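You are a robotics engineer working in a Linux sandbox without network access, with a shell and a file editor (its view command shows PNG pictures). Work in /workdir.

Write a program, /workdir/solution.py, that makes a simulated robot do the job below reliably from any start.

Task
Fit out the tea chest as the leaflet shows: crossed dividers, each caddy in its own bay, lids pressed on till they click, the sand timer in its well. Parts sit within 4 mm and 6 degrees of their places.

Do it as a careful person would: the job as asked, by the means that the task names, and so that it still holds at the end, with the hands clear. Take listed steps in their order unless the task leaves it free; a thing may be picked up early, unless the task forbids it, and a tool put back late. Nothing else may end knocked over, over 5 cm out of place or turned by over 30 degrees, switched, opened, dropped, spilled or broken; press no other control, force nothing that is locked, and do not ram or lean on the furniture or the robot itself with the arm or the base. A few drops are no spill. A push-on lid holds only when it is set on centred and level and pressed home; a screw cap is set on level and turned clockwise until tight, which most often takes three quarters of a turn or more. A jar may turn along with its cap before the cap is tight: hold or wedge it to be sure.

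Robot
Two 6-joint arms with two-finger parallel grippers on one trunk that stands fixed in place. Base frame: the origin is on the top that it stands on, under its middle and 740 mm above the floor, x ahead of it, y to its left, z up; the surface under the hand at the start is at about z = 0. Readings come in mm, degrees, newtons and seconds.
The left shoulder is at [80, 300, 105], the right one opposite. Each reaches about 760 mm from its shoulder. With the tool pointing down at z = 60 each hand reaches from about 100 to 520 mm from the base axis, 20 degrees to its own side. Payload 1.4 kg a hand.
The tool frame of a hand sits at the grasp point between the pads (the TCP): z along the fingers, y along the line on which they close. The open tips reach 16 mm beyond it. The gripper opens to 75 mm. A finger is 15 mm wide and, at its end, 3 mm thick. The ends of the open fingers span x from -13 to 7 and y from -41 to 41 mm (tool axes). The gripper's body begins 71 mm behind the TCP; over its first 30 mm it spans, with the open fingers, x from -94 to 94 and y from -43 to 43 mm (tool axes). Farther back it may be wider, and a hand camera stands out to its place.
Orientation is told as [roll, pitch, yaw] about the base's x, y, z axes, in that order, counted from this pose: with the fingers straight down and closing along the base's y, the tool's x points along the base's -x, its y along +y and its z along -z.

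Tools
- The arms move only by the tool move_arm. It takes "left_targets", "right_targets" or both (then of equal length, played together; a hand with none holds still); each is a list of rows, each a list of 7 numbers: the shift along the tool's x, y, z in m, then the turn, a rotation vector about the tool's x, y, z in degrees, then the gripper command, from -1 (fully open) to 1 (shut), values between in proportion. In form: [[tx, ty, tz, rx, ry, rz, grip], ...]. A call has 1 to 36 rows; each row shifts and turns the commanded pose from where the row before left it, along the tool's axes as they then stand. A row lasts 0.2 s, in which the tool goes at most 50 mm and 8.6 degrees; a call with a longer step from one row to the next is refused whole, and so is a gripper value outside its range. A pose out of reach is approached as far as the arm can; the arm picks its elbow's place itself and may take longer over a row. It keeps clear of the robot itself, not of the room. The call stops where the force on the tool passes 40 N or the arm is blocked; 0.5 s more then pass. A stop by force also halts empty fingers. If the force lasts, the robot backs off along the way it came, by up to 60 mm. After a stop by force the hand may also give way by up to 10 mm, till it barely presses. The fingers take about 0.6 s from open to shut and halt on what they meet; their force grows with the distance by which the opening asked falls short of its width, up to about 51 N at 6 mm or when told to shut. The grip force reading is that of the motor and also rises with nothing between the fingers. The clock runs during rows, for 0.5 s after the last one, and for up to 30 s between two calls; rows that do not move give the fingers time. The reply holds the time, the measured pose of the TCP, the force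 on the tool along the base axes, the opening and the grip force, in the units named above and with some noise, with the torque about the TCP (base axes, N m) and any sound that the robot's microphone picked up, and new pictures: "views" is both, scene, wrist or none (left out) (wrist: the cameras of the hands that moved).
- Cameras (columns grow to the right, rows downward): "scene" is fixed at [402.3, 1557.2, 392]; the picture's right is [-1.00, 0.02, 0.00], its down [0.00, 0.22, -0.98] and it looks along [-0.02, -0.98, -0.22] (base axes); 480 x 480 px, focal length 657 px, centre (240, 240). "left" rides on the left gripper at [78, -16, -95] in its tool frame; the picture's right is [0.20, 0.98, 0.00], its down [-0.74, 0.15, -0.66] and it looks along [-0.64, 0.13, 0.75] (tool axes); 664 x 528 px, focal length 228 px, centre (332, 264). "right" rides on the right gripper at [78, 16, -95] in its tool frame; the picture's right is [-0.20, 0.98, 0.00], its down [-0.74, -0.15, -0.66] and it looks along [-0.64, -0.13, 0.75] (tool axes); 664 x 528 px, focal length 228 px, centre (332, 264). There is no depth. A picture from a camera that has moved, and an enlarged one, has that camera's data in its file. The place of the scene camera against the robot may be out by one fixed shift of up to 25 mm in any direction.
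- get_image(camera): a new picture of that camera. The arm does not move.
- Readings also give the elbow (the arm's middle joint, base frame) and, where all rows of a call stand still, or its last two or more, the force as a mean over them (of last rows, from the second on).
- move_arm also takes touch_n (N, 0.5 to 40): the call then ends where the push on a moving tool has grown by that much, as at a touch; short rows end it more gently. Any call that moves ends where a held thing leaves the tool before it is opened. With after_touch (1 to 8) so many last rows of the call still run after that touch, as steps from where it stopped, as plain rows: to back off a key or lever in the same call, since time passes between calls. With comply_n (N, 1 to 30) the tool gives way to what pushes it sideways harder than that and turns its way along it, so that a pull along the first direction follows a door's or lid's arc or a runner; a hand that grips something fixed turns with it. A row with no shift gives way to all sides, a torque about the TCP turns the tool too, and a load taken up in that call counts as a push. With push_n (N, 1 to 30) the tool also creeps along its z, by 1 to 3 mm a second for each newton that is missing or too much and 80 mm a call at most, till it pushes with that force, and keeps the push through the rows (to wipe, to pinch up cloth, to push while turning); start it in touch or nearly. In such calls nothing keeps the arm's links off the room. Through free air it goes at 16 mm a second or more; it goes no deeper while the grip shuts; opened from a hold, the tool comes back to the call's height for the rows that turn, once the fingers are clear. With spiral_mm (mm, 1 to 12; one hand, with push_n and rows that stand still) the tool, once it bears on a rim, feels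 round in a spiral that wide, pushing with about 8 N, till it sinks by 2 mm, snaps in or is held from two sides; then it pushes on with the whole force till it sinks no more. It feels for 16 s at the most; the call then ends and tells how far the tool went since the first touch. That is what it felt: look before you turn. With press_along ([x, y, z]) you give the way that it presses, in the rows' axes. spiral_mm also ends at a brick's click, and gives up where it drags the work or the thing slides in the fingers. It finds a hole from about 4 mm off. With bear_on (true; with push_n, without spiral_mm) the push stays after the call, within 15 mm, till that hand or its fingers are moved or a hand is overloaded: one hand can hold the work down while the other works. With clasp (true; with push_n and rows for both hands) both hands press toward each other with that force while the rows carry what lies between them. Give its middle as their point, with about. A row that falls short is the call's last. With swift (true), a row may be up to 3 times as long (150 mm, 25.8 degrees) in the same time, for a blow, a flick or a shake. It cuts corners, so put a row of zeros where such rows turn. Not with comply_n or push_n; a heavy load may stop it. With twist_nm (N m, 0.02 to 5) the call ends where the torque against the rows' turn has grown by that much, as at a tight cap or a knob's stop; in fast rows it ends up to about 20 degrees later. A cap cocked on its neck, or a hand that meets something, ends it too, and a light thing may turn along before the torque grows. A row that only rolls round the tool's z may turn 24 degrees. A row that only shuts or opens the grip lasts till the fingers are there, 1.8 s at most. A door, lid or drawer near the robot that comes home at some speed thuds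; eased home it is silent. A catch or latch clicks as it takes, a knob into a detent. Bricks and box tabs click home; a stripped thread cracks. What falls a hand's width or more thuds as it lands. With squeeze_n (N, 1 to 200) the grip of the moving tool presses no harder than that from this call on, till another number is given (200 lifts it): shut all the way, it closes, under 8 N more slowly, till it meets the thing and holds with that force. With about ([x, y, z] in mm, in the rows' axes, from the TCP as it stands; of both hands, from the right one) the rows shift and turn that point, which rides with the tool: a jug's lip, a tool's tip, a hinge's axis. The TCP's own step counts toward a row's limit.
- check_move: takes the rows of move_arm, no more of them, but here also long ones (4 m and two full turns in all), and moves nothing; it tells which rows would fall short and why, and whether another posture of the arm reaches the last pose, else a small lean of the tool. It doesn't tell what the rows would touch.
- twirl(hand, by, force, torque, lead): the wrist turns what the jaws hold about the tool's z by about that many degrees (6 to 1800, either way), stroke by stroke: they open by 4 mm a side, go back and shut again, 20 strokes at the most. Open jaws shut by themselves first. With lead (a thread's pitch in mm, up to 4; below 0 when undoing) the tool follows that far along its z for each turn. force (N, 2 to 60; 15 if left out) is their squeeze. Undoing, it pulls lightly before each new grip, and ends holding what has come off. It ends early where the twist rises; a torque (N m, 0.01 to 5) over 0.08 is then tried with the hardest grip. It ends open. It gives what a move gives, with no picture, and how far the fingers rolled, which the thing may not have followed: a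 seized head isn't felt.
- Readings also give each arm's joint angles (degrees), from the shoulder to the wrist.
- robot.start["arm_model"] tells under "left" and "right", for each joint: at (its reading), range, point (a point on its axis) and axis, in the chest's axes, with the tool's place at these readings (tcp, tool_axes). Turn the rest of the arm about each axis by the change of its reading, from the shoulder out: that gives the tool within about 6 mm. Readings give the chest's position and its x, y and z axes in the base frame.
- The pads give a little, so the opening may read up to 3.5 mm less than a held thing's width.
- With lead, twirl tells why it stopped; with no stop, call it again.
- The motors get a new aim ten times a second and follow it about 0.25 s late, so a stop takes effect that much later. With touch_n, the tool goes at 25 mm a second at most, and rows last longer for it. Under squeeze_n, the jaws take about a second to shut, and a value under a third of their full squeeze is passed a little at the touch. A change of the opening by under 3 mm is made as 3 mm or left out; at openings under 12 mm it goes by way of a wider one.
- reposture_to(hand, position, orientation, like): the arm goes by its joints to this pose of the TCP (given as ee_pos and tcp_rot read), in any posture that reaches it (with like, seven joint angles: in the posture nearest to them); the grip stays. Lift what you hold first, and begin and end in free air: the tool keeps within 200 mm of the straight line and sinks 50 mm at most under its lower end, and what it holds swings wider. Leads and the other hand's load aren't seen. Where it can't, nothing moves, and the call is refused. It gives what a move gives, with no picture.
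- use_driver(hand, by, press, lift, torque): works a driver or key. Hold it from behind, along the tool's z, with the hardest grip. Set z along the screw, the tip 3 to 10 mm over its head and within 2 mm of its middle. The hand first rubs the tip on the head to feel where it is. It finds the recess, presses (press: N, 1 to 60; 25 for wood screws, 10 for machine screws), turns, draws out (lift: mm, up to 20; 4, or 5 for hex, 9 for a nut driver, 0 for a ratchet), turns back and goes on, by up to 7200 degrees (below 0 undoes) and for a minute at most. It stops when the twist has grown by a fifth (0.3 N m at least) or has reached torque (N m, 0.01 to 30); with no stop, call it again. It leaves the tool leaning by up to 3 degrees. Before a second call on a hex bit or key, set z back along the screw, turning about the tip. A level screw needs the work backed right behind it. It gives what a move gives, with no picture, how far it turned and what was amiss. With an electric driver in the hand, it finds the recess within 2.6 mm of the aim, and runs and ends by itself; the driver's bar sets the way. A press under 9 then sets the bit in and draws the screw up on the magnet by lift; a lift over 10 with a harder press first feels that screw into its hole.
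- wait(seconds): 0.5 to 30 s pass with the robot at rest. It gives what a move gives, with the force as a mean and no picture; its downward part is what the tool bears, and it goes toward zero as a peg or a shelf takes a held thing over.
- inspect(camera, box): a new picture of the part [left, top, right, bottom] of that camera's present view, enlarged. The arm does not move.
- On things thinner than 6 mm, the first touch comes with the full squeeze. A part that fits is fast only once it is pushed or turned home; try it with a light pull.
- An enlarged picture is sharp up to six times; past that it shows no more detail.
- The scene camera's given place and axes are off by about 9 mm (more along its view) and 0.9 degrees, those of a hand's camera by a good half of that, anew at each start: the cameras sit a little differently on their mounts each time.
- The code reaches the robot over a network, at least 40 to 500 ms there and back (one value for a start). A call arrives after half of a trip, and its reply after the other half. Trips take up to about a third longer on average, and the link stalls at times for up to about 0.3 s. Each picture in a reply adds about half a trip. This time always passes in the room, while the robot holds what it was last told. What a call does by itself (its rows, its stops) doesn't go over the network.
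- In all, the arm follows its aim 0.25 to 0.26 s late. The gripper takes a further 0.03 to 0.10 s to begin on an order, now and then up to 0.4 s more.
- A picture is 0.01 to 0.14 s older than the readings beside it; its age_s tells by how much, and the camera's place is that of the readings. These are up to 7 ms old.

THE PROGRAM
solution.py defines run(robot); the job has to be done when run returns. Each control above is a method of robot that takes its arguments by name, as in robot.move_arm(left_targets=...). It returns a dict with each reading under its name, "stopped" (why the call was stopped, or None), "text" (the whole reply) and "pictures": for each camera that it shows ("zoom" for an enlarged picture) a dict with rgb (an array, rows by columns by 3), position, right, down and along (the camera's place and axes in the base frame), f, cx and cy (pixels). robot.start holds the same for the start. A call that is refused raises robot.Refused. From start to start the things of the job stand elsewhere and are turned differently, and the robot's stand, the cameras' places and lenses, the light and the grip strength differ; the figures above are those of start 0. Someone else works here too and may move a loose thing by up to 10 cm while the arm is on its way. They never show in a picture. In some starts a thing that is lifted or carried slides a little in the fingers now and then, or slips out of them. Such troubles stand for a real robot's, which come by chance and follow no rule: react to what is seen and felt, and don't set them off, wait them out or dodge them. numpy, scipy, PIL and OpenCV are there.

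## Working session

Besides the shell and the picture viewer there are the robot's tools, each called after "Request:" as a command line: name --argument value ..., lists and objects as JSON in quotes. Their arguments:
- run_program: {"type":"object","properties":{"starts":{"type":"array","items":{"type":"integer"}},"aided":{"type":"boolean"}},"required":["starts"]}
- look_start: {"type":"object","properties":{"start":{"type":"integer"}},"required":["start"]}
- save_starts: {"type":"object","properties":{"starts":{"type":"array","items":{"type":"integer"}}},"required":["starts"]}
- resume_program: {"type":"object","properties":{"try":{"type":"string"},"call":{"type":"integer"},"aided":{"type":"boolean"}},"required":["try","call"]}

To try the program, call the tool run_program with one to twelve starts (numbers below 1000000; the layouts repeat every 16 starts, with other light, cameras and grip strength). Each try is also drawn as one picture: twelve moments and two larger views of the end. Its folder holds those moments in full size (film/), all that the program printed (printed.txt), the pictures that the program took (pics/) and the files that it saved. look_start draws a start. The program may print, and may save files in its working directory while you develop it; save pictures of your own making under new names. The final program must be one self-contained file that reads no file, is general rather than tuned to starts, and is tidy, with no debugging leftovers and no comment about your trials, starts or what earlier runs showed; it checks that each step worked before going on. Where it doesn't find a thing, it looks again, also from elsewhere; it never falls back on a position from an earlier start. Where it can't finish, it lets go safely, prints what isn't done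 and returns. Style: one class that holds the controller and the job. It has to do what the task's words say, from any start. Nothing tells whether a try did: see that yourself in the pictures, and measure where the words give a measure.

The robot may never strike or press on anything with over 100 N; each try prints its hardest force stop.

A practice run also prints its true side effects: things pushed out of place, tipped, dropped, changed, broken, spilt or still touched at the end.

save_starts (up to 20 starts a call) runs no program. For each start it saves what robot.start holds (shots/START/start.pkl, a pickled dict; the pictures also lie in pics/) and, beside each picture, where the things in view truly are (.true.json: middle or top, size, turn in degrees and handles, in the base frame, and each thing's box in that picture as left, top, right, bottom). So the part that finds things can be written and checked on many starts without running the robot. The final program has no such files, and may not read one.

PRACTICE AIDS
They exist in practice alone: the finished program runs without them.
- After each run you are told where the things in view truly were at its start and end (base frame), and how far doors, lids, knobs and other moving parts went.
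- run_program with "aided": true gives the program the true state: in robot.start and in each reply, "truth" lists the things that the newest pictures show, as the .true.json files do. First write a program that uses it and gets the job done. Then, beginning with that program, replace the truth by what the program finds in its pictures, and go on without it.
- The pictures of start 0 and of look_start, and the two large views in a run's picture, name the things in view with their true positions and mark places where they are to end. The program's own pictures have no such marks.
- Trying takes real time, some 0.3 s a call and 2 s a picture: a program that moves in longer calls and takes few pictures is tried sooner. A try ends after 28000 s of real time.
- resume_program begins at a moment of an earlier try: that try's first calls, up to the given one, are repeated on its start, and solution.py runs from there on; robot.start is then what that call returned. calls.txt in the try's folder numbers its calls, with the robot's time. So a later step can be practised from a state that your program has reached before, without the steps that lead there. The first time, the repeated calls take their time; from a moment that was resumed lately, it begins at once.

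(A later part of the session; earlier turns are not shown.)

View /workdir/v/a.png

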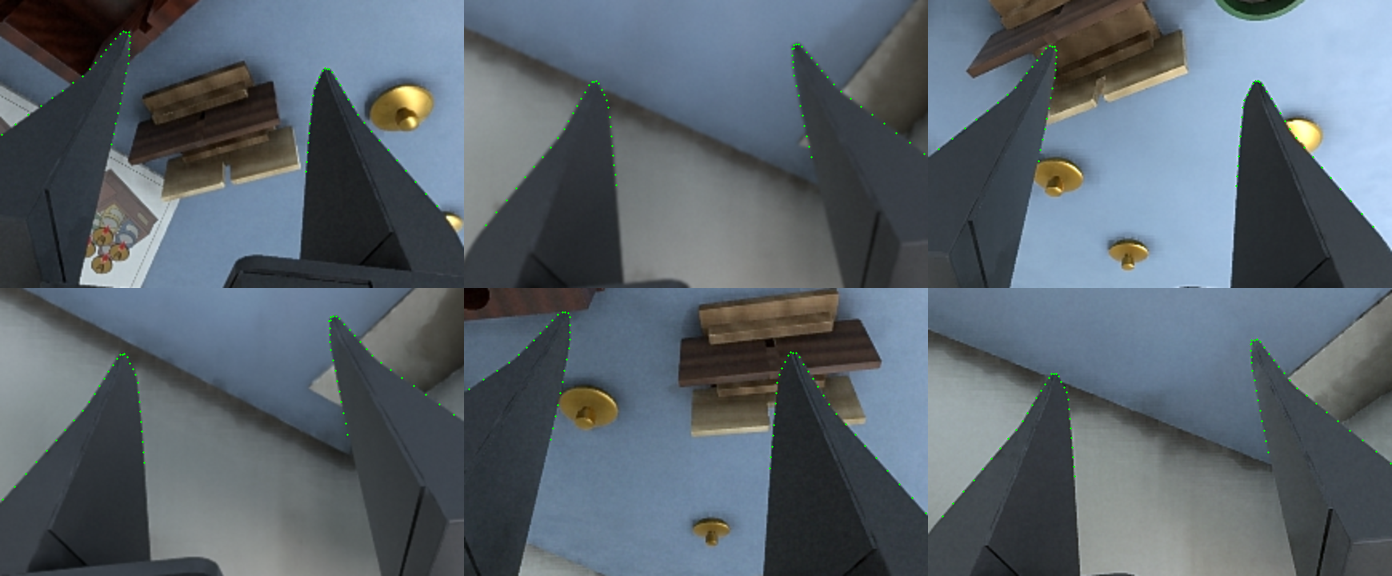

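```bash
cd /workdir; ls; ls src runs; cat src/a_geometry.py
```

```text
cal.pkl
col.pkl
e1.py
e2.py
kin.py
ld.py
mont.py
pics
rec.py
runs
shots
solution.py
src
start0
t1.py
t2.py
t3.py
t4.py
t5.py
t6.py
t7.py
truth.py
v
vis0.py
runs:
002_start12
003_start0
003_start1
003_start11
003_start12
005_start11
006_start0
006_start11
006_start12
006_start13
007_start0

src:
a_geometry.py
b_shapes.py
c_vision.py
"""Fits out the tea chest: crossed dividers, four caddies, their lids and the sand timer.

Lengths are in mm and angles in degrees. A pose is a 4 x 4 matrix; most helpers also take
stacks of poses. Things are found by matching their known shapes to the hand cameras' pictures.
"""
from itertools import product
from types import SimpleNamespace

import cv2
import numpy as np
from numpy.linalg import inv, norm
from scipy import ndimage
from scipy.optimize import least_squares
from scipy.spatial import ConvexHull
from scipy.spatial.transform import Rotation

# ---------------------------------------------------------------------------- poses

X, Y, Z = range(3)
DOWN = np.diag([-1.0, 1.0, -1.0, 1.0])


def shift(x=0.0, y=0.0, z=0.0):
    offset = np.stack(np.broadcast_arrays(x, y, z), -1)
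    pose = np.tile(np.eye(4), offset.shape[:-1] + (1, 1))
    pose[..., :3, 3] = offset
    return pose


def turn(axis, angle):
    angle = np.radians(angle)
    pose = np.tile(np.eye(4), np.shape(angle) + (1, 1))
    i, j = (axis + 1) % 3, (axis + 2) % 3
    pose[..., i, i] = pose[..., j, j] = np.cos(angle)
    pose[..., j, i], pose[..., i, j] = np.sin(angle), -np.sin(angle)
    return pose


def to_pose(step):
    """The pose of a shift and a rotation vector."""
    step = np.array(step, float)
    pose = shift(step[..., 0], step[..., 1], step[..., 2])
    spin = Rotation.from_rotvec(step[..., 3:].reshape(-1, 3), degrees=True)
    pose[..., :3, :3] = spin.as_matrix().reshape(step.shape[:-1] + (3, 3))
    return pose


def to_step(pose):
    spin = Rotation.from_matrix(pose[..., :3, :3]).as_rotvec(degrees=True)
    return np.concatenate([pose[..., :3, 3], spin], -1)


def moved(pose, points):
    """Points (n x 3) carried by a pose, or by each pose of a stack."""
    return np.asarray(points) @ np.swapaxes(pose[..., :3, :3], -1, -2) + pose[..., None, :3, 3]


def wrapped(angle):
    return (angle + 180) % 360 - 180


def bearing(vector):
    return np.degrees(np.arctan2(vector[..., Y], vector[..., X]))


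def heading(pose):
    return bearing(pose[..., :3, X])


def lean(pose):
    return np.degrees(np.arccos(np.clip(pose[..., Z, Z], -1, 1)))


def grid(*axes):
    return [values.ravel() for values in np.meshgrid(*axes, indexing="ij")]


# ---------------------------------------------------------------------------- the arms

SHOULDER, UPPER_ARM, FOREARM, ELBOW_CRANK, WRIST = 20.0, 264.0, 252.24, 13.76, 74.0
TCP_OFFSET = np.array([44.0, 0.0, 166.3])
JOINT_AXES = (Z, Y, Y, Y, X, Z)


def link_poses(joints):
    """The poses of the six links and of the tool, in the frame of the arm's foot."""
    q = np.moveaxis(np.asarray(joints, float), -1, 0)
    poses = [turn(Z, q[0])]
    for link in (shift(x=SHOULDER) @ turn(Y, q[1]),
                 shift(z=UPPER_ARM) @ turn(Y, q[2] - ELBOW_CRANK),
                 shift(z=FOREARM) @ turn(Y, q[3] + ELBOW_CRANK - 180),
                 shift(z=-WRIST) @ turn(X, q[4]),
                 turn(Z, q[5]),
                 DOWN @ shift(*TCP_OFFSET)):
        poses.append(poses[-1] @ link)
    return poses


def joints_for(tool):
    """The inverse of link_poses; NaN where the pose is too far away."""
    wrist = tool[..., :3, 3] - tool[..., :3, :3] @ TCP_OFFSET
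    swing = bearing(wrist)
    rest = turn(Z, -swing) @ tool @ DOWN
    pitch = np.arctan2(rest[..., X, Z], rest[..., Z, Z])
    side = -np.arcsin(np.clip(rest[..., Y, Z], -1, 1))
    roll = np.arctan2(rest[..., Y, X], rest[..., Y, Y])
    out = norm(wrist[..., :2], axis=-1) - SHOULDER + WRIST * np.sin(pitch)
    up = wrist[..., Z] + WRIST * np.cos(pitch)
    cosine = (out ** 2 + up ** 2 - UPPER_ARM ** 2 - FOREARM ** 2) / (2 * UPPER_ARM * FOREARM)
    bend = np.arccos(np.where(np.abs(cosine) <= 1, cosine, np.nan))
    lift = np.arctan2(out, up) - np.arctan2(FOREARM * np.sin(bend), UPPER_ARM + FOREARM * cosine)
    lift, bend, pitch, side, roll = np.degrees([lift, bend, pitch, side, roll])
    bend = bend + ELBOW_CRANK
    return np.stack([swing, lift, bend, pitch + 180 - lift - bend, side, roll], -1)


def levers(joints):
    """The lever (m) of the hand's weight about each joint."""
    links = link_poses(joints)
    middle = moved(links[5], [(0, 0, -50)])[..., 0, :]
    return np.stack([np.cross(link[..., :3, axis], link[..., :3, 3] - middle)[..., Z]
                     for link, axis in zip(links, JOINT_AXES)], -1) / 1000
```

```bash
cd /workdir; cat src/b_shapes.py
```

```text
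# ---------------------------------------------------------------------------- shapes
# A shape is a set of convex, coloured solids and of short edge pieces. An edge piece is a row
# of its middle, its run and a flag that tells if it shows inside the outline too.

def solid(colour, corners):
    corners = np.array(corners, float)
    planes = np.unique(ConvexHull(corners).equations.round(5), axis=0)
    return SimpleNamespace(colour=colour, corners=corners, planes=planes)


def block(colour, xs, ys, zs):
    return solid(colour, list(product(xs, ys, zs)))


def lathe(colour, *profile):
    return solid(colour, np.vstack([ring(r, z, count=24)[:, :3] for r, z in profile]))


def line(*corners, sharp=True, pitch=6.0):
    pieces = []
    for start, end in zip(np.array(corners[:-1], float), np.array(corners[1:], float)):
        count = max(1, round(norm(end - start) / pitch))
        run = (end - start) / count
        pieces += [[*(start + (k + 0.5) * run), *run, sharp] for k in range(count)]
    return np.array(pieces)


def frame(xs, ys, z, **style):
    return line(*[(xs[i], ys[j], z) for i, j in ((0, 0), (1, 0), (1, 1), (0, 1), (0, 0))], **style)


def ring(radius, z, x=0.0, sharp=True, count=48):
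    angle = np.arange(count) * 2 * np.pi / count
    run, same = 2 * np.pi * radius / count, np.ones(count)
    return np.c_[x + radius * np.cos(angle), radius * np.sin(angle), z * same,
                 -run * np.sin(angle), run * np.cos(angle), 0 * same, sharp * same]


def moved_edges(pose, edges):
    return np.c_[moved(pose, edges[:, :3]), edges[:, 3:6] @ pose[:3, :3].T, edges[:, 6]]


def make_shape(solids, edges, drums=(), band=2.0):
    """drums: (radius, foot, top) of round parts; band: how far from the outline colours count."""
    corners = np.vstack([part.corners for part in solids])
    middle = (corners.min(0) + corners.max(0)) / 2
    return SimpleNamespace(solids=solids, edges=np.vstack(edges), drums=drums, band=band,
                           corners=corners, middle=middle, height=corners[:, Z].max(),
                           radius=norm(corners - middle, axis=1).max())


CHEST_FLOOR, CHEST_RIM, WELL_RIM, WELL_X, BAY = 8.0, 52.0, 34.0, 90.0, 29.5


def chest_shape():
    outer, inner, end, groove = 67.0, 56.0, 112.0, 3.5
    full, tall = (-outer, outer), (0, CHEST_RIM)
    plinth = (-outer - 4, end + 4), (-outer - 4, outer + 4)
    solids = [block("mahogany", *plinth, (2.5, 5.5)),
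              block("mahogany", (outer, end), full, (0, WELL_RIM))]
    edges = [frame(full, full, CHEST_RIM), ring(14.9, WELL_RIM, x=WELL_X, count=28),
             frame(*plinth, 2.5, sharp=False, pitch=12), frame(*plinth, 5.5, sharp=False, pitch=12),
             line(*[(x, y, WELL_RIM) for x, y in
                    ((outer, outer), (end, outer), (end, -outer), (outer, -outer))])]
    for side in (-1, 1):
        wall = (side * inner, side * outer)
        solids += [block("mahogany", wall, full, tall), block("mahogany", full, wall, tall)]
        edges += [line((x, side * outer, foot), (x, side * outer, top)) for x, foot, top in
                  ((-outer, 10, CHEST_RIM), (outer, WELL_RIM, CHEST_RIM), (end, 10, WELL_RIM))]
        half_wall = np.vstack([
            line((inner, side * 6, CHEST_RIM), (inner, side * inner, CHEST_RIM)),
            line((inner, side * groove, 20), (inner, side * groove, 48))])
        edges += [moved_edges(turn(Z, angle), half_wall) for angle in (0, 90, 180, 270)]
    return make_shape(solids, edges, band=5.0)


def divider_shape(colour, slot_on_top):
    long, thick, tall, slot = 60.5, (-3.0, 3.0), 43.0, 3.5
    mouth, back = (tall, 0.0) if slot_on_top else (0.0, tall)
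    solids = [block(colour, (-long, long), thick, (back, tall / 2))]
    edges = [line((-long, y, back), (long, y, back), pitch=5) for y in thick]
    for side in (-1, 1):
        near, far = side * slot, side * long
        solids.append(block(colour, (near, far), thick, (0, tall)))
        edges += [line((near, y, tall / 2), (near, y, mouth), (far, y, mouth), (far, y, back),
                       pitch=4) for y in thick]
        edges += [line((far, -2, z), (far, 2, z), pitch=2) for z in (0, tall)]
    return make_shape(solids, edges)


def stand_shape(dividers=()):
    """The stand, with those of the dividers that are still in it."""
    plate = (-45, 45), (-50, 50)
    solids = [block("wood", *plate, (0, 8))]
    edges = [frame(*plate, 8), frame(*plate, 0, sharp=False)]
    for y in (-33.5, -18.5, 18.5, 33.5):
        solids.append(block("wood", (-40, 40), (y - 4, y + 4), (0, 20)))
        edges.append(frame((-40, 40), (y - 4, y + 4), 20, pitch=10))
    for name in dividers:
        solids += [solid(part.colour, moved(IN_STAND[name], part.corners))
                   for part in SHAPES[name].solids]
        edges.append(moved_edges(IN_STAND[name], SHAPES[name].edges))
    return make_shape(solids, edges, band=3.0)


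def caddy_shape(colour):
    return make_shape([lathe(colour, (25, 0), (25, 74))],
                      [ring(25, 74), ring(22, 74), ring(25, 0.3, sharp=False)], [(25, 0, 74)])


def lid_shape():
    return make_shape([lathe("yellow", (21, 0), (25, 5.5), (25, 6.5), (18, 10), (5, 12)),
                       lathe("yellow", (8, 16), (8, 26), (3, 28)), lathe("yellow", (5, 8), (5, 18))],
                      [ring(25, 5.5, sharp=False), ring(25, 6.5, sharp=False),
                       ring(21, 0, sharp=False), ring(18, 10, sharp=False), ring(8, 26, count=20)],
                      [(8, 16, 26)])


def timer_shape():
    return make_shape([lathe("yellow", (14, 70), (14, 78)), lathe("yellow", (14, 0), (14, 8)),
                       lathe("glass", (13.5, 8), (13.5, 70))],
                      [ring(14, z, sharp=z > 0, count=32) for z in (0, 70, 78)],
                      [(14, 0, 8), (14, 70, 78)])


def leaflet_shape():
    board = [(x, y, z) for x in (-210, 210) for y, z in ((-96, 2), (-94, 0), (45, 265), (47, 264))]
    prop = [(x, y, z) for x in (-170, 170) for y, z in ((-85, 0), (97, 0), (30, 215))]
    return make_shape([solid("paper", board), solid("paper", prop)],
                      [line(board[0], board[4], board[6], board[2], board[0], pitch=15)], band=6.0)


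def hand_shape(opening):
    """The fingers and the gripper's body, in the tool frame."""
    solids = [block("black", (-94, 4), (-44, 44), (-100, -60)),
              block("black", (-74, -14), (-30, 30), (-200, -100))]
    edges = []
    front = 6.6
    sections = ((16, -6, 2.3), (-9, -27, 6.5), (-45, -66, 23), (-68, -97, 23))  # z, back, thickness
    for side in (-1, 1):
        cuts = [[(x, side * (opening / 2 + y), z) for x in (front, back) for y in (0, thick)]
                for z, back, thick in sections]
        solids += [solid("black", lower + upper) for lower, upper in zip(cuts, cuts[1:])]
        edges += [line(*[cut[k] for cut in cuts[:count]], sharp=False, pitch=4)
                  for k, count in ((0, 2), (1, 3), (2, 2))]
        edges += [line(cuts[0][0], cuts[0][k], sharp=False, pitch=pitch) for k, pitch in ((1, 1), (2, 3))]
    return make_shape(solids, edges)


COLOURS = ("red", "green", "blue", "yellow")
DIVIDERS = ("pale divider", "dark divider")
CADDIES = tuple(f"{colour} caddy" for colour in COLOURS)
LIDS = tuple(f"lid {number}" for number in range(1, 5))
IN_STAND = {"pale divider": shift(0, 26, 8), "dark divider": shift(0, -26, 8)}
SHAPES = {"chest": chest_shape(), "leaflet": leaflet_shape(), "sand timer": timer_shape(),
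          "pale divider": divider_shape("wood", True), "dark divider": divider_shape("walnut", False),
          **{name: caddy_shape(colour) for name, colour in zip(CADDIES, COLOURS)},
          **dict.fromkeys(LIDS, lid_shape())}
SHAPES["stand"] = stand_shape(DIVIDERS)


def cast(shape, eye, rays, grown=0.0):
    """Where rays from the eye enter each solid, in ray lengths; infinite where they miss."""
    entries = []
    for part in shape.solids:
        height = part.planes[:, :3] @ eye + part.planes[:, 3] - grown
        rate = rays @ part.planes[:, :3].T
        crossing = -height / np.where(rate == 0, 1e-12, rate)
        enter = np.where(rate < 0, crossing, 0).max(1)
        leave = np.where(rate >= 0, crossing, np.inf).min(1)
        entries.append(np.where(enter < leave, enter, np.inf))
    return np.array(entries)


def distance(shape, pose, points, cap=60.0):
    """How far points are from a shape at least (capped); below zero inside it."""
    local = moved(inv(pose), points.reshape(-1, 3))
    gaps = np.full(len(local), cap)
    near = ((local > shape.corners.min(0) - cap) & (local < shape.corners.max(0) + cap)).all(1)
    close = local[near].T
    gaps[near] = np.min([(part.planes[:, :3] @ close + part.planes[:, 3:]).max(0)
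                         for part in shape.solids], axis=0, initial=cap)
    return gaps.reshape(points.shape[:-1])
```

```bash
cd /workdir; cat src/c_vision.py
```

```text
# ---------------------------------------------------------------------------- pictures

TABLE_RGB = np.array([88.0, 104.5, 123.0])
ANY = (-999, 999)
PAINTS = {  # ranges of hue, saturation and value once the table has been scaled to TABLE_RGB
    "table": ((203, 221), (0.2, 0.37), ANY),
    "mahogany": ((-12, 20), (0.17, 2), ANY),
    "walnut": ((2, 27), (0.1, 0.5), ANY),
    "wood": ((27, 56), (0.13, 0.62), ANY),
    "red": ((-28, 5), (0.3, 2), ANY),
    "green": ((105, 185), (0.2, 2), ANY),
    "blue": ((205, 240), (0.41, 2), ANY),
    "yellow": ((35, 64), (0.3, 2), ANY),
    "paper": (ANY, (-1, 0.18), (70, 999)),
    "black": (ANY, (-1, 0.24), (-99, 70)),
    "glass": (ANY, (2, 3), ANY),
}


def table_gains(pictures):
    """The gains that bring the blue table, which fills most of the pictures' top, to TABLE_RGB."""
    pixels = np.vstack([cv2.blur(picture["rgb"], (5, 5))[:200:4, 100:-100:4].reshape(-1, 3)
                        for picture in pictures]) + 1.0
    blueness = pixels[:, 2] / pixels[:, 0]
    table = np.abs(blueness / np.percentile(blueness, 80) - 1) < 0.05
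    return TABLE_RGB / np.median(pixels[table], axis=0)


def make_view(picture, gains):
    rgb = (picture["rgb"] * gains).astype(np.float32)
    hsv = cv2.cvtColor(cv2.GaussianBlur(rgb, (0, 0), 0.8), cv2.COLOR_RGB2HSV)
    hsv[..., 0] = (hsv[..., 0] + 60) % 360 - 60
    return SimpleNamespace(rgb=rgb, hsv=hsv, masks={}, focal=picture["f"],
                           centre=np.array([picture["cx"], picture["cy"]]) - 0.5,
                           size=np.array(rgb.shape[1::-1]))


def mask(view, colour):
    """How much each pixel has that colour, from 0 to 1."""
    if colour not in view.masks:
        share = np.ones(view.rgb.shape[:2], np.float32)
        for channel, ((low, high), soft) in enumerate(zip(PAINTS[colour], (6, 0.08, 20))):
            value = view.hsv[..., channel]
            share *= np.clip(np.minimum(value - low, high - value) / soft + 0.5, 0, 1)
        view.masks[colour] = share
    return view.masks[colour]


def pixels_of(view, points):
    local = (points - view.camera[:3, 3]) @ view.camera[:3, :3]
    return view.focal * local[..., :2] / np.maximum(local[..., 2:], 1.0) + view.centre


def rays_of(view, pixels):
    return np.c_[(pixels - view.centre) / view.focal, np.ones(len(pixels))] @ view.camera[:3, :3].T


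def read(image, pixels):
    """The image's values at pixels (rows x columns x 2)."""
    return cv2.remap(image, np.clip(pixels, -9, 9999).astype(np.float32), None, cv2.INTER_LINEAR,
                     borderMode=cv2.BORDER_REPLICATE)


def in_frame(view, pixels):
    return ((pixels > 3) & (pixels < view.size - 4)).all(-1)


def in_sight(view, points, screens):
    """Which points lie in the picture and not behind one of the screens (shapes with poses)."""
    clear = in_frame(view, pixels_of(view, points))
    eye = view.camera[:3, 3]
    rays = points - eye
    for shape, pose in screens:
        middle = moved(pose, [shape.middle])[0] - eye
        along = np.clip(rays @ middle / (rays ** 2).sum(1), 0, 1)
        near = clear & (norm(rays * along[:, None] - middle, axis=1) < shape.radius + 2)
        if near.any():
            entries = cast(shape, moved(inv(pose), [eye])[0], rays[near] @ pose[:3, :3], grown=1.2)
            clear[near] = entries.min(0) > 1
    return clear


def facing_edges(view, shape, pose):
    """The edge pieces that the shape itself does not hide.

    inward points into the shape where a piece is on its outline and is zero elsewhere.
    """
    eye = moved(inv(pose), [view.camera[:3, 3]])[0]
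    edges = [shape.edges]
    for (radius, foot, top), side in product(shape.drums, (-1, 1)):
        if norm(eye[:2]) > radius:
            angle = np.arctan2(eye[Y], eye[X]) + side * np.arccos(radius / norm(eye[:2]))
            x, y = radius * np.cos(angle), radius * np.sin(angle)
            edges.append(line((x, y, foot), (x, y, top), pitch=3))
    edges = np.vstack(edges)
    edges = edges[cast(shape, eye, edges[:, :3] - eye, grown=-0.25).min(0) > 1]
    rays = edges[:, :3] - eye
    across = np.cross(rays, edges[:, 3:6])
    across /= norm(across, axis=1, keepdims=True) + 1e-9
    one, other = (cast(shape, eye, rays + 0.45 * side * across) for side in (1, -1))
    side = np.isfinite(one.min(0)) * 1.0 - np.isfinite(other.min(0))
    colours = np.array([part.colour for part in shape.solids])[np.minimum(one, other).argmin(0)]
    keep = (side != 0) | (edges[:, 6] > 0)
    edges = moved_edges(pose, edges[keep])
    return SimpleNamespace(points=edges[:, :3], runs=edges[:, 3:6], side=side[keep],
                           inward=(across * side[:, None])[keep] @ pose[:3, :3].T,
                           colours=colours[keep])


def subset(edges, keep):
    return SimpleNamespace(**{key: value[keep] for key, value in vars(edges).items()})


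def colour_scores(view, shape, pose, shifts, screens):
    """For each shift: how well the colours change at the outline. Also the part of it in sight."""
    edges = facing_edges(view, shape, pose)
    edges = subset(edges, (edges.side != 0) & (edges.colours != "glass"))
    clear = in_sight(view, edges.points, screens)
    scores = np.zeros(len(shifts))
    for colour, depth in product(set(edges.colours[clear]), (0.7, 1.6)):
        part = subset(edges, clear & (edges.colours == colour))
        inner, outer = (pixels_of(view, part.points + way * shape.band * part.inward + shifts[:, None])
                        for way in (depth, -depth))
        apart = 0.7 * (1 - read(mask(view, colour), outer)) + 0.3 * read(mask(view, "table"), outer)
        scores += (read(mask(view, colour), inner) * apart * in_frame(view, inner)).sum(1) / 2
    return scores / max(clear.sum(), 1), clear.sum() / max(len(clear), 1)


def table_shifts(reach, pitch):
    steps = np.arange(-reach, reach + 0.1, pitch)
    return np.stack(grid(steps, steps, [0.0]), -1)


def blobs(view, shape):
    """Places on the table where a patch of the shape's first colour could be that shape."""
    part = shape.solids[0]
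    patches = (mask(view, part.colour) > 0.5).astype(np.uint8)
    patches = cv2.morphologyEx(patches, cv2.MORPH_OPEN, np.ones((3, 3), np.uint8))
    _, _, stats, middles = cv2.connectedComponentsWithStats(patches)
    rays = rays_of(view, middles[1:])
    depth = (part.corners[:, Z].mean() - view.camera[Z, 3]) / np.minimum(rays[:, Z], -1e-3)
    area = stats[1:, cv2.CC_STAT_AREA] * (depth / view.focal) ** 2 / norm(rays, axis=1)
    share = area / np.prod(np.sort(np.ptp(part.corners, axis=0))[1:])
    likely = (share > 0.1) & (share < 4) & (depth > 0) & (depth * norm(rays, axis=1) < 750)
    return (view.camera[:3, 3] + rays * depth[:, None])[likely, :2]


def edge_peaks(view, edges, pixels, runs, normals, span, count=5):
    """The offsets (px) and strengths (0 to 1) of the clearest steps in colour across each piece."""
    offsets = np.arange(-span - 3, span + 3.1, 0.5)
    taps = (pixels[:, None, None] + offsets[:, None, None] * normals[:, None, None]
            + np.linspace(-0.35, 0.35, 5)[:, None] * runs[:, None, None]).reshape(len(pixels), -1, 2)
    profile = read(view.rgb, taps).reshape(len(pixels), -1, 5, 3).mean(2)
    slope = 2 * norm(ndimage.gaussian_filter1d(profile, 2.0, axis=1, order=1), axis=2)
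    strength = slope / (slope + 1.5 + 0.03 * profile.mean(2))
    for colour in set(edges.colours[edges.side != 0]):
        rows = (edges.colours == colour) & (edges.side != 0)
        share = read(mask(view, colour), taps[rows]).reshape(rows.sum(), -1, 5).mean(2)
        rise = 9 * ndimage.gaussian_filter1d(share, 3.0, axis=1, order=1) * edges.side[rows, None]
        strength[rows] *= 1 + 0.7 * np.clip(rise, -1, 1)
    before, here, after = slope[:, 5:-7], slope[:, 6:-6], slope[:, 7:-5]
    strength = strength[:, 6:-6] * ((here > before) & (here >= after)) / 1.7
    places = offsets[6:-6] + np.clip(
        0.25 * (before - after) / np.minimum(before - 2 * here + after, -1e-6), -0.5, 0.5)
    best = np.argsort(-strength, axis=1)[:, :count]
    return np.take_along_axis(places, best, 1), np.take_along_axis(strength, best, 1)


def best_step(rates, places, strengths, noise, starts, span):
    """The step (in units of its spread) that lays most edge pieces onto peaks."""
    def agree(steps, width):
        misses = places - (steps @ rates.T)[..., None]
        votes = strengths * np.exp(-0.5 * (misses / width[:, None]) ** 2)
        chosen = votes.argmax(2)[..., None]
        return (np.take_along_axis(values, chosen, 2)[..., 0] for values in (misses, votes))

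    steps = starts
    for wide, kept in zip(span * np.array([0.2, 0.14, 0.1, 0.06, 0.03, 0, 0, 0]),
                          (60, 40, 30, 20, 20, 10, 3, 1)):
        width = np.maximum(wide, 1.5 * noise)
        misses, votes = agree(steps, width)
        order = np.argsort(0.004 * (steps ** 2).sum(1) - votes.mean(1))[:kept]
        steps, misses, votes = steps[order], misses[order], votes[order]
        weights = votes / width ** 2
        firmness = (rates.T * weights[:, None]) @ rates
        pull = (weights * misses) @ rates - steps
        steps = steps + np.linalg.solve(firmness + np.eye(6), pull[..., None])[..., 0]
    return steps[0], firmness[0], np.clip(votes[0] / 0.3, 0, 1).mean()


def match(view, shape, pose, pivot, spread, screens):
    """Fits the shape's edges to the picture, or gives None if too few are in sight.

    The pose may be off by about spread (three shifts, three turns) in the axes of the pivot.
    """
    spread, step, anchor = np.array(spread, float), np.zeros(6), inv(pose) @ pivot
    for scatter in (1.0, 0.25, 0.0):
        axes = pivot @ to_pose(step * spread)
        edges = facing_edges(view, shape, axes @ inv(anchor))
        runs = (pixels_of(view, edges.points + edges.runs / 2)
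                - pixels_of(view, edges.points - edges.runs / 2))
        clear = in_sight(view, edges.points, screens) & (norm(runs, axis=1) > 0.3)
        if clear.sum() < 12:
            return None
        edges, runs = subset(edges, clear), runs[clear]
        pixels = pixels_of(view, edges.points)
        normals = np.c_[-runs[:, 1], runs[:, 0]] / norm(runs, axis=1, keepdims=True)
        nudged = moved(axes @ to_pose(np.diag(spread) / 100) @ inv(axes), edges.points)
        rates = 100 * ((pixels_of(view, nudged) - pixels) * normals).sum(2).T
        span = int(np.clip(3 * scatter * np.percentile(norm(rates, axis=1), 85), 4, 60))
        places, strengths = edge_peaks(view, edges, pixels, runs, normals, span)
        noise = np.hypot(0.45, 0.12 * view.focal / norm(edges.points - view.camera[:3, 3], axis=1))
        starts = np.random.default_rng(0).normal(size=(1 + int(1200 * scatter), 6))
        starts *= scatter * np.linspace(0, 1.6, len(starts))[:, None] ** 0.5
        step, firmness, quality = best_step(rates, places + (rates @ step)[:, None], strengths,
                                            noise, step + starts, span)
    return SimpleNamespace(pose=pivot @ to_pose(step * spread) @ inv(anchor), anchor=anchor,
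                           firmness=firmness / np.outer(spread, spread), quality=quality,
                           surprise=norm(step), share=clear.mean(), edges=edges)
```

```bash
cd /workdir; cat rec.py ld.py truth.py mont.py; cat solution.py | tail -80
```

```text
import pickle, time
class Rec:
    def __init__(s,robot):
        s.r=robot;s.start=robot.start;s.Refused=robot.Refused;s.f=open('rec.pkl','wb');s.n=0;s.tag=None
        s.put('start',{},robot.start)
    def put(s,name,k,o):
        o=dict(o);o['pictures']={c:{a:b for a,b in p.items() if a!='rgb'} for c,p in o.get('pictures',{}).items()}
        pickle.dump(dict(n=s.n,name=name,args=k,out=o,tag=s.tag),s.f);s.f.flush();s.n+=1
    def __getattr__(s,name):
        def f(**k):
            o=getattr(s.r,name)(**k);s.put(name,k,o);return o
        return f
class Mv:
    def __init__(s,robot):
        s.r=robot;s.o=robot.start;s.cmd={h:read(s.o,h) for h in SIGN};s.g={h:-1 for h in SIGN}
    def path(s,h,Ts,**k):
        rows=[]
        for T in Ts:
            D=inv(s.cmd[h])@T;s.cmd[h]=T
            rows.append([*(D[:3,3]/1000).tolist(),*Rot.from_matrix(D[:3,:3]).as_rotvec(degrees=True).tolist(),s.g[h]])
        for i in range(0,len(rows),36):
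            s.o=s.r.move_arm(**{h+'_targets':rows[i:i+36]},**k)
            if s.o['stopped']:
                print(s.o['stopped']);s.cmd[h]=read(s.o,h);break
        return s.o
    def goq(s,h,q,**k):
        q0=joints(s.o,h);n=int(np.abs(q-q0).sum()/7)+2
        return s.path(h,[fk(q0+(q-q0)*t,h) for t in np.linspace(0,1,n+1)[1:]]+[fk(q,h)],**k)
    def line(s,h,T,step=15,**k):
        A=s.cmd[h];w=Rot.from_matrix(A[:3,:3].T@T[:3,:3]).as_rotvec()
        n=int(max(np.linalg.norm(T[:3,3]-A[:3,3])/step,np.degrees(np.linalg.norm(w))/6))+1
        return s.path(h,[pose(A[:3,:3]@Rot.from_rotvec(w*t).as_matrix(),A[:3,3]+t*(T[:3,3]-A[:3,3])) for t in np.linspace(0,1,n+1)[1:]],**k)
    def zoom(s,X,r):
        p=s.r.start['pictures']['scene'];d=np.array(X)-p['position'];z=d@p['along']
        u,v,r=p['cx']+p['f']*(d@p['right'])/z, p['cy']+p['f']*(d@p['down'])/z, max(30,r*p['f']/z)
        return s.r.inspect(camera='scene',box=[int(max(0,u-r)),int(max(0,v-r)),int(min(480,u+r)),int(min(480,v+r))])
import pickle,glob,numpy as np
from PIL import Image
def load(run,rgb=True):
    out=[]
    with open(f'runs/{run}/rec.pkl','rb') as f:
        while True:
            try: out.append(pickle.load(f))
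            except EOFError: break
    files=sorted(glob.glob(f'runs/{run}/pics/*.png'));nums=sorted(set(int(x.split('/')[-1].split('_')[0]) for x in files));k=0
    for r in out:
        if r['out']['pictures']:
            for c,p in r['out']['pictures'].items():
                p['file']=f'runs/{run}/pics/{nums[k]:03d}_{c}.png'
                if rgb: p['rgb']=np.array(Image.open(p['file']).convert('RGB'))
            k+=1
    return out
import json,pickle,numpy as np
def load(i):
    out=[]
    for c in ('scene','left','right'):
        for t in json.load(open(f'shots/{i}/pics/000_{c}.true.json'))['things']:
            if not any(o['name']==t['name'] and o['centre']==t['centre'] for o in out): out.append(t)
    return out
if __name__=='__main__':
  for i in range(16):
    d=pickle.load(open(f'shots/{i}/start.pkl','rb'))
    print('==',i,d['left_ee_pos'],d['right_ee_pos'],d['pictures']['scene']['position'],d['pictures']['scene']['f'],d['pictures']['left']['f'],d['pictures']['right']['f'], d['chest position'])
    T=load(i)
    for n in sorted(set(t['name'] for t in T)):
        print('  ',n,' | '.join(f"{[int(x) for x in t['centre']]} {t['yaw']:.0f}" for t in T if t['name']==n),[t['size'] for t in T if t['name']==n][0], set(k for t in T if t['name']==n for k in t)-{'name','centre','size','yaw','tilt','foot_top_z','box'} or '')
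import sys,numpy as np
from PIL import Image
def mont(files,out,cols=3,size=None):
    ims=[Image.open(f).convert('RGB') if isinstance(f,str) else Image.fromarray(f) for f in files]
    if size: ims=[i.resize((int(i.width*size),int(i.height*size)),Image.LANCZOS) for i in ims]
    w=max(i.width for i in ims);h=max(i.height for i in ims)
    rows=(len(ims)+cols-1)//cols
    M=Image.new('RGB',(w*min(cols,len(ims)),h*rows))
    for k,i in enumerate(ims): M.paste(i,((k%cols)*w,(k//cols)*h))
    M.save(out)
if __name__=='__main__':
    mont(sys.argv[4:],sys.argv[1],int(sys.argv[2]),float(sys.argv[3]))
    return Rot.from_euler(axis,deg,degrees=True).as_matrix()
def pose(R=np.eye(3),p=(0,0,0)):
    T=np.eye(4);T[:3,:3]=R;T[:3,3]=p;return T
inv=np.linalg.inv
def base(h): return np.array([60.,-300.*SIGN[h],105.])
def joints(o,h):
    j=o[h+'_joint angles'];s=SIGN[h]
    return np.array([s*j[0],j[1],j[3],j[4],-s*(j[5]-90),-s*j[6]])
def read(o,h):
    return pose(rot('xyz',o[h+'_tcp_rot'])@DOWN,o[h+'_ee_pos'])
G=[20,264,252.24,13.76,74,44,166.3,0]
def fk(q,h,G=G):
    T=pose(rot('z',q[0]),base(h))@pose(rot('y',q[1]),(G[0],0,0))@pose(rot('y',q[2]-G[3]),(0,0,G[1]))@pose(rot('y',q[3]+G[3]-180),(0,0,G[2]))
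    return T@pose(rot('x',q[4]),(G[7],0,-G[4]))@pose(rot('z',q[5]))@pose(DOWN,(-G[5],0,-G[6]))
def ik(T,h):
    C=T[:3,3]-T[:3,:3]@(G[5],0,G[6])-base(h)
    a1=np.degrees(np.arctan2(C[1],C[0]))
    ph,a5,a6=Rot.from_matrix(rot('z',-a1)@T[:3,:3]@DOWN).as_euler('YXZ',degrees=True)
    r=np.hypot(C[0],C[1])-G[0]+G[4]*np.sin(np.radians(ph));z=C[2]+G[4]*np.cos(np.radians(ph))
    c=(r*r+z*z-G[1]**2-G[2]**2)/(2*G[1]*G[2])
    if abs(c)>1: return None
    e=np.arccos(c)
    j2=np.degrees(np.arctan2(r,z)-np.arctan2(G[2]*np.sin(e),G[1]+G[2]*c));j4=np.degrees(e)+G[3]
    q=np.array([a1,j2,j4,ph+180-j2-j4,a5,a6])
    if np.any(q<[-145,-85,5,-86,-86,-116]) or np.any(q>[145,115,172,86,86,116]): return None
    return q
def campose(p):
    return pose(np.array([p['right'],p['down'],p['along']]).T,p['position'])
import pickle, time
class Rec:
    def __init__(s,robot):
        s.r=robot;s.start=robot.start;s.Refused=robot.Refused;s.f=open('rec.pkl','wb');s.n=0;s.tag=None
        s.put('start',{},robot.start)
    def put(s,name,k,o):
        o=dict(o);o['pictures']={c:{a:b for a,b in p.items() if a!='rgb'} for c,p in o.get('pictures',{}).items()}
        pickle.dump(dict(n=s.n,name=name,args=k,out=o,tag=s.tag),s.f);s.f.flush();s.n+=1
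    def __getattr__(s,name):
        def f(**k):
            o=getattr(s.r,name)(**k);s.put(name,k,o);return o
        return f
class Mv:
    def __init__(s,robot):
        s.r=robot;s.o=robot.start;s.cmd={h:read(s.o,h) for h in SIGN};s.g={h:-1 for h in SIGN}
    def path(s,h,Ts,**k):
        rows=[]
        for T in Ts:
            D=inv(s.cmd[h])@T;s.cmd[h]=T
            rows.append([*(D[:3,3]/1000).tolist(),*Rot.from_matrix(D[:3,:3]).as_rotvec(degrees=True).tolist(),s.g[h]])
        for i in range(0,len(rows),36):
            s.o=s.r.move_arm(**{h+'_targets':rows[i:i+36]},**k)
            if s.o['stopped']:
                print(s.o['stopped']);s.cmd[h]=read(s.o,h);break
        return s.o
    def goq(s,h,q,**k):
        q0=joints(s.o,h);n=int(np.abs(q-q0).sum()/7)+2
        return s.path(h,[fk(q0+(q-q0)*t,h) for t in np.linspace(0,1,n+1)[1:]]+[fk(q,h)],**k)
    def line(s,h,T,step=15,**k):
        A=s.cmd[h];w=Rot.from_matrix(A[:3,:3].T@T[:3,:3]).as_rotvec()
        n=int(max(np.linalg.norm(T[:3,3]-A[:3,3])/step,np.degrees(np.linalg.norm(w))/6))+1
        return s.path(h,[pose(A[:3,:3]@Rot.from_rotvec(w*t).as_matrix(),A[:3,3]+t*(T[:3,3]-A[:3,3])) for t in np.linspace(0,1,n+1)[1:]],**k)
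    def zoom(s,X,r):
        p=s.r.start['pictures']['scene'];d=np.array(X)-p['position'];z=d@p['along']
        u,v,r=p['cx']+p['f']*(d@p['right'])/z, p['cy']+p['f']*(d@p['down'])/z, max(30,r*p['f']/z)
        return s.r.inspect(camera='scene',box=[int(max(0,u-r)),int(max(0,v-r)),int(min(480,u+r)),int(min(480,v+r))])
def run(robot):
    robot=Rec(robot);m=Mv(robot)
    m.goq('right',np.array([-20,-30,110,80,0,0.]))
    for a in (0,90):
        T=pose(rot('z',a)@DOWN,(300,450,120))
        m.goq('left',ik(T,'left'))
        m.zoom(T[:3,3]+(0,0,130),170)
        m.zoom(T[:3,3]+(-30*(a==0),0,55),85)
    m.g['left']=1;m.path('left',[T]*3);m.zoom(T[:3,3]+(0,0,55),85)
    m.g['left']=-1
    m.goq('left',np.array([20,-30,110,80,0,0.]))
    m.zoom((136,-17,39),50)
    for h in SIGN:
        for g in (-1,0,.84):
            m.g[h]=g;m.path(h,[m.cmd[h]]*3)
            robot.inspect(camera=h,box=[222,200,442,375])
```

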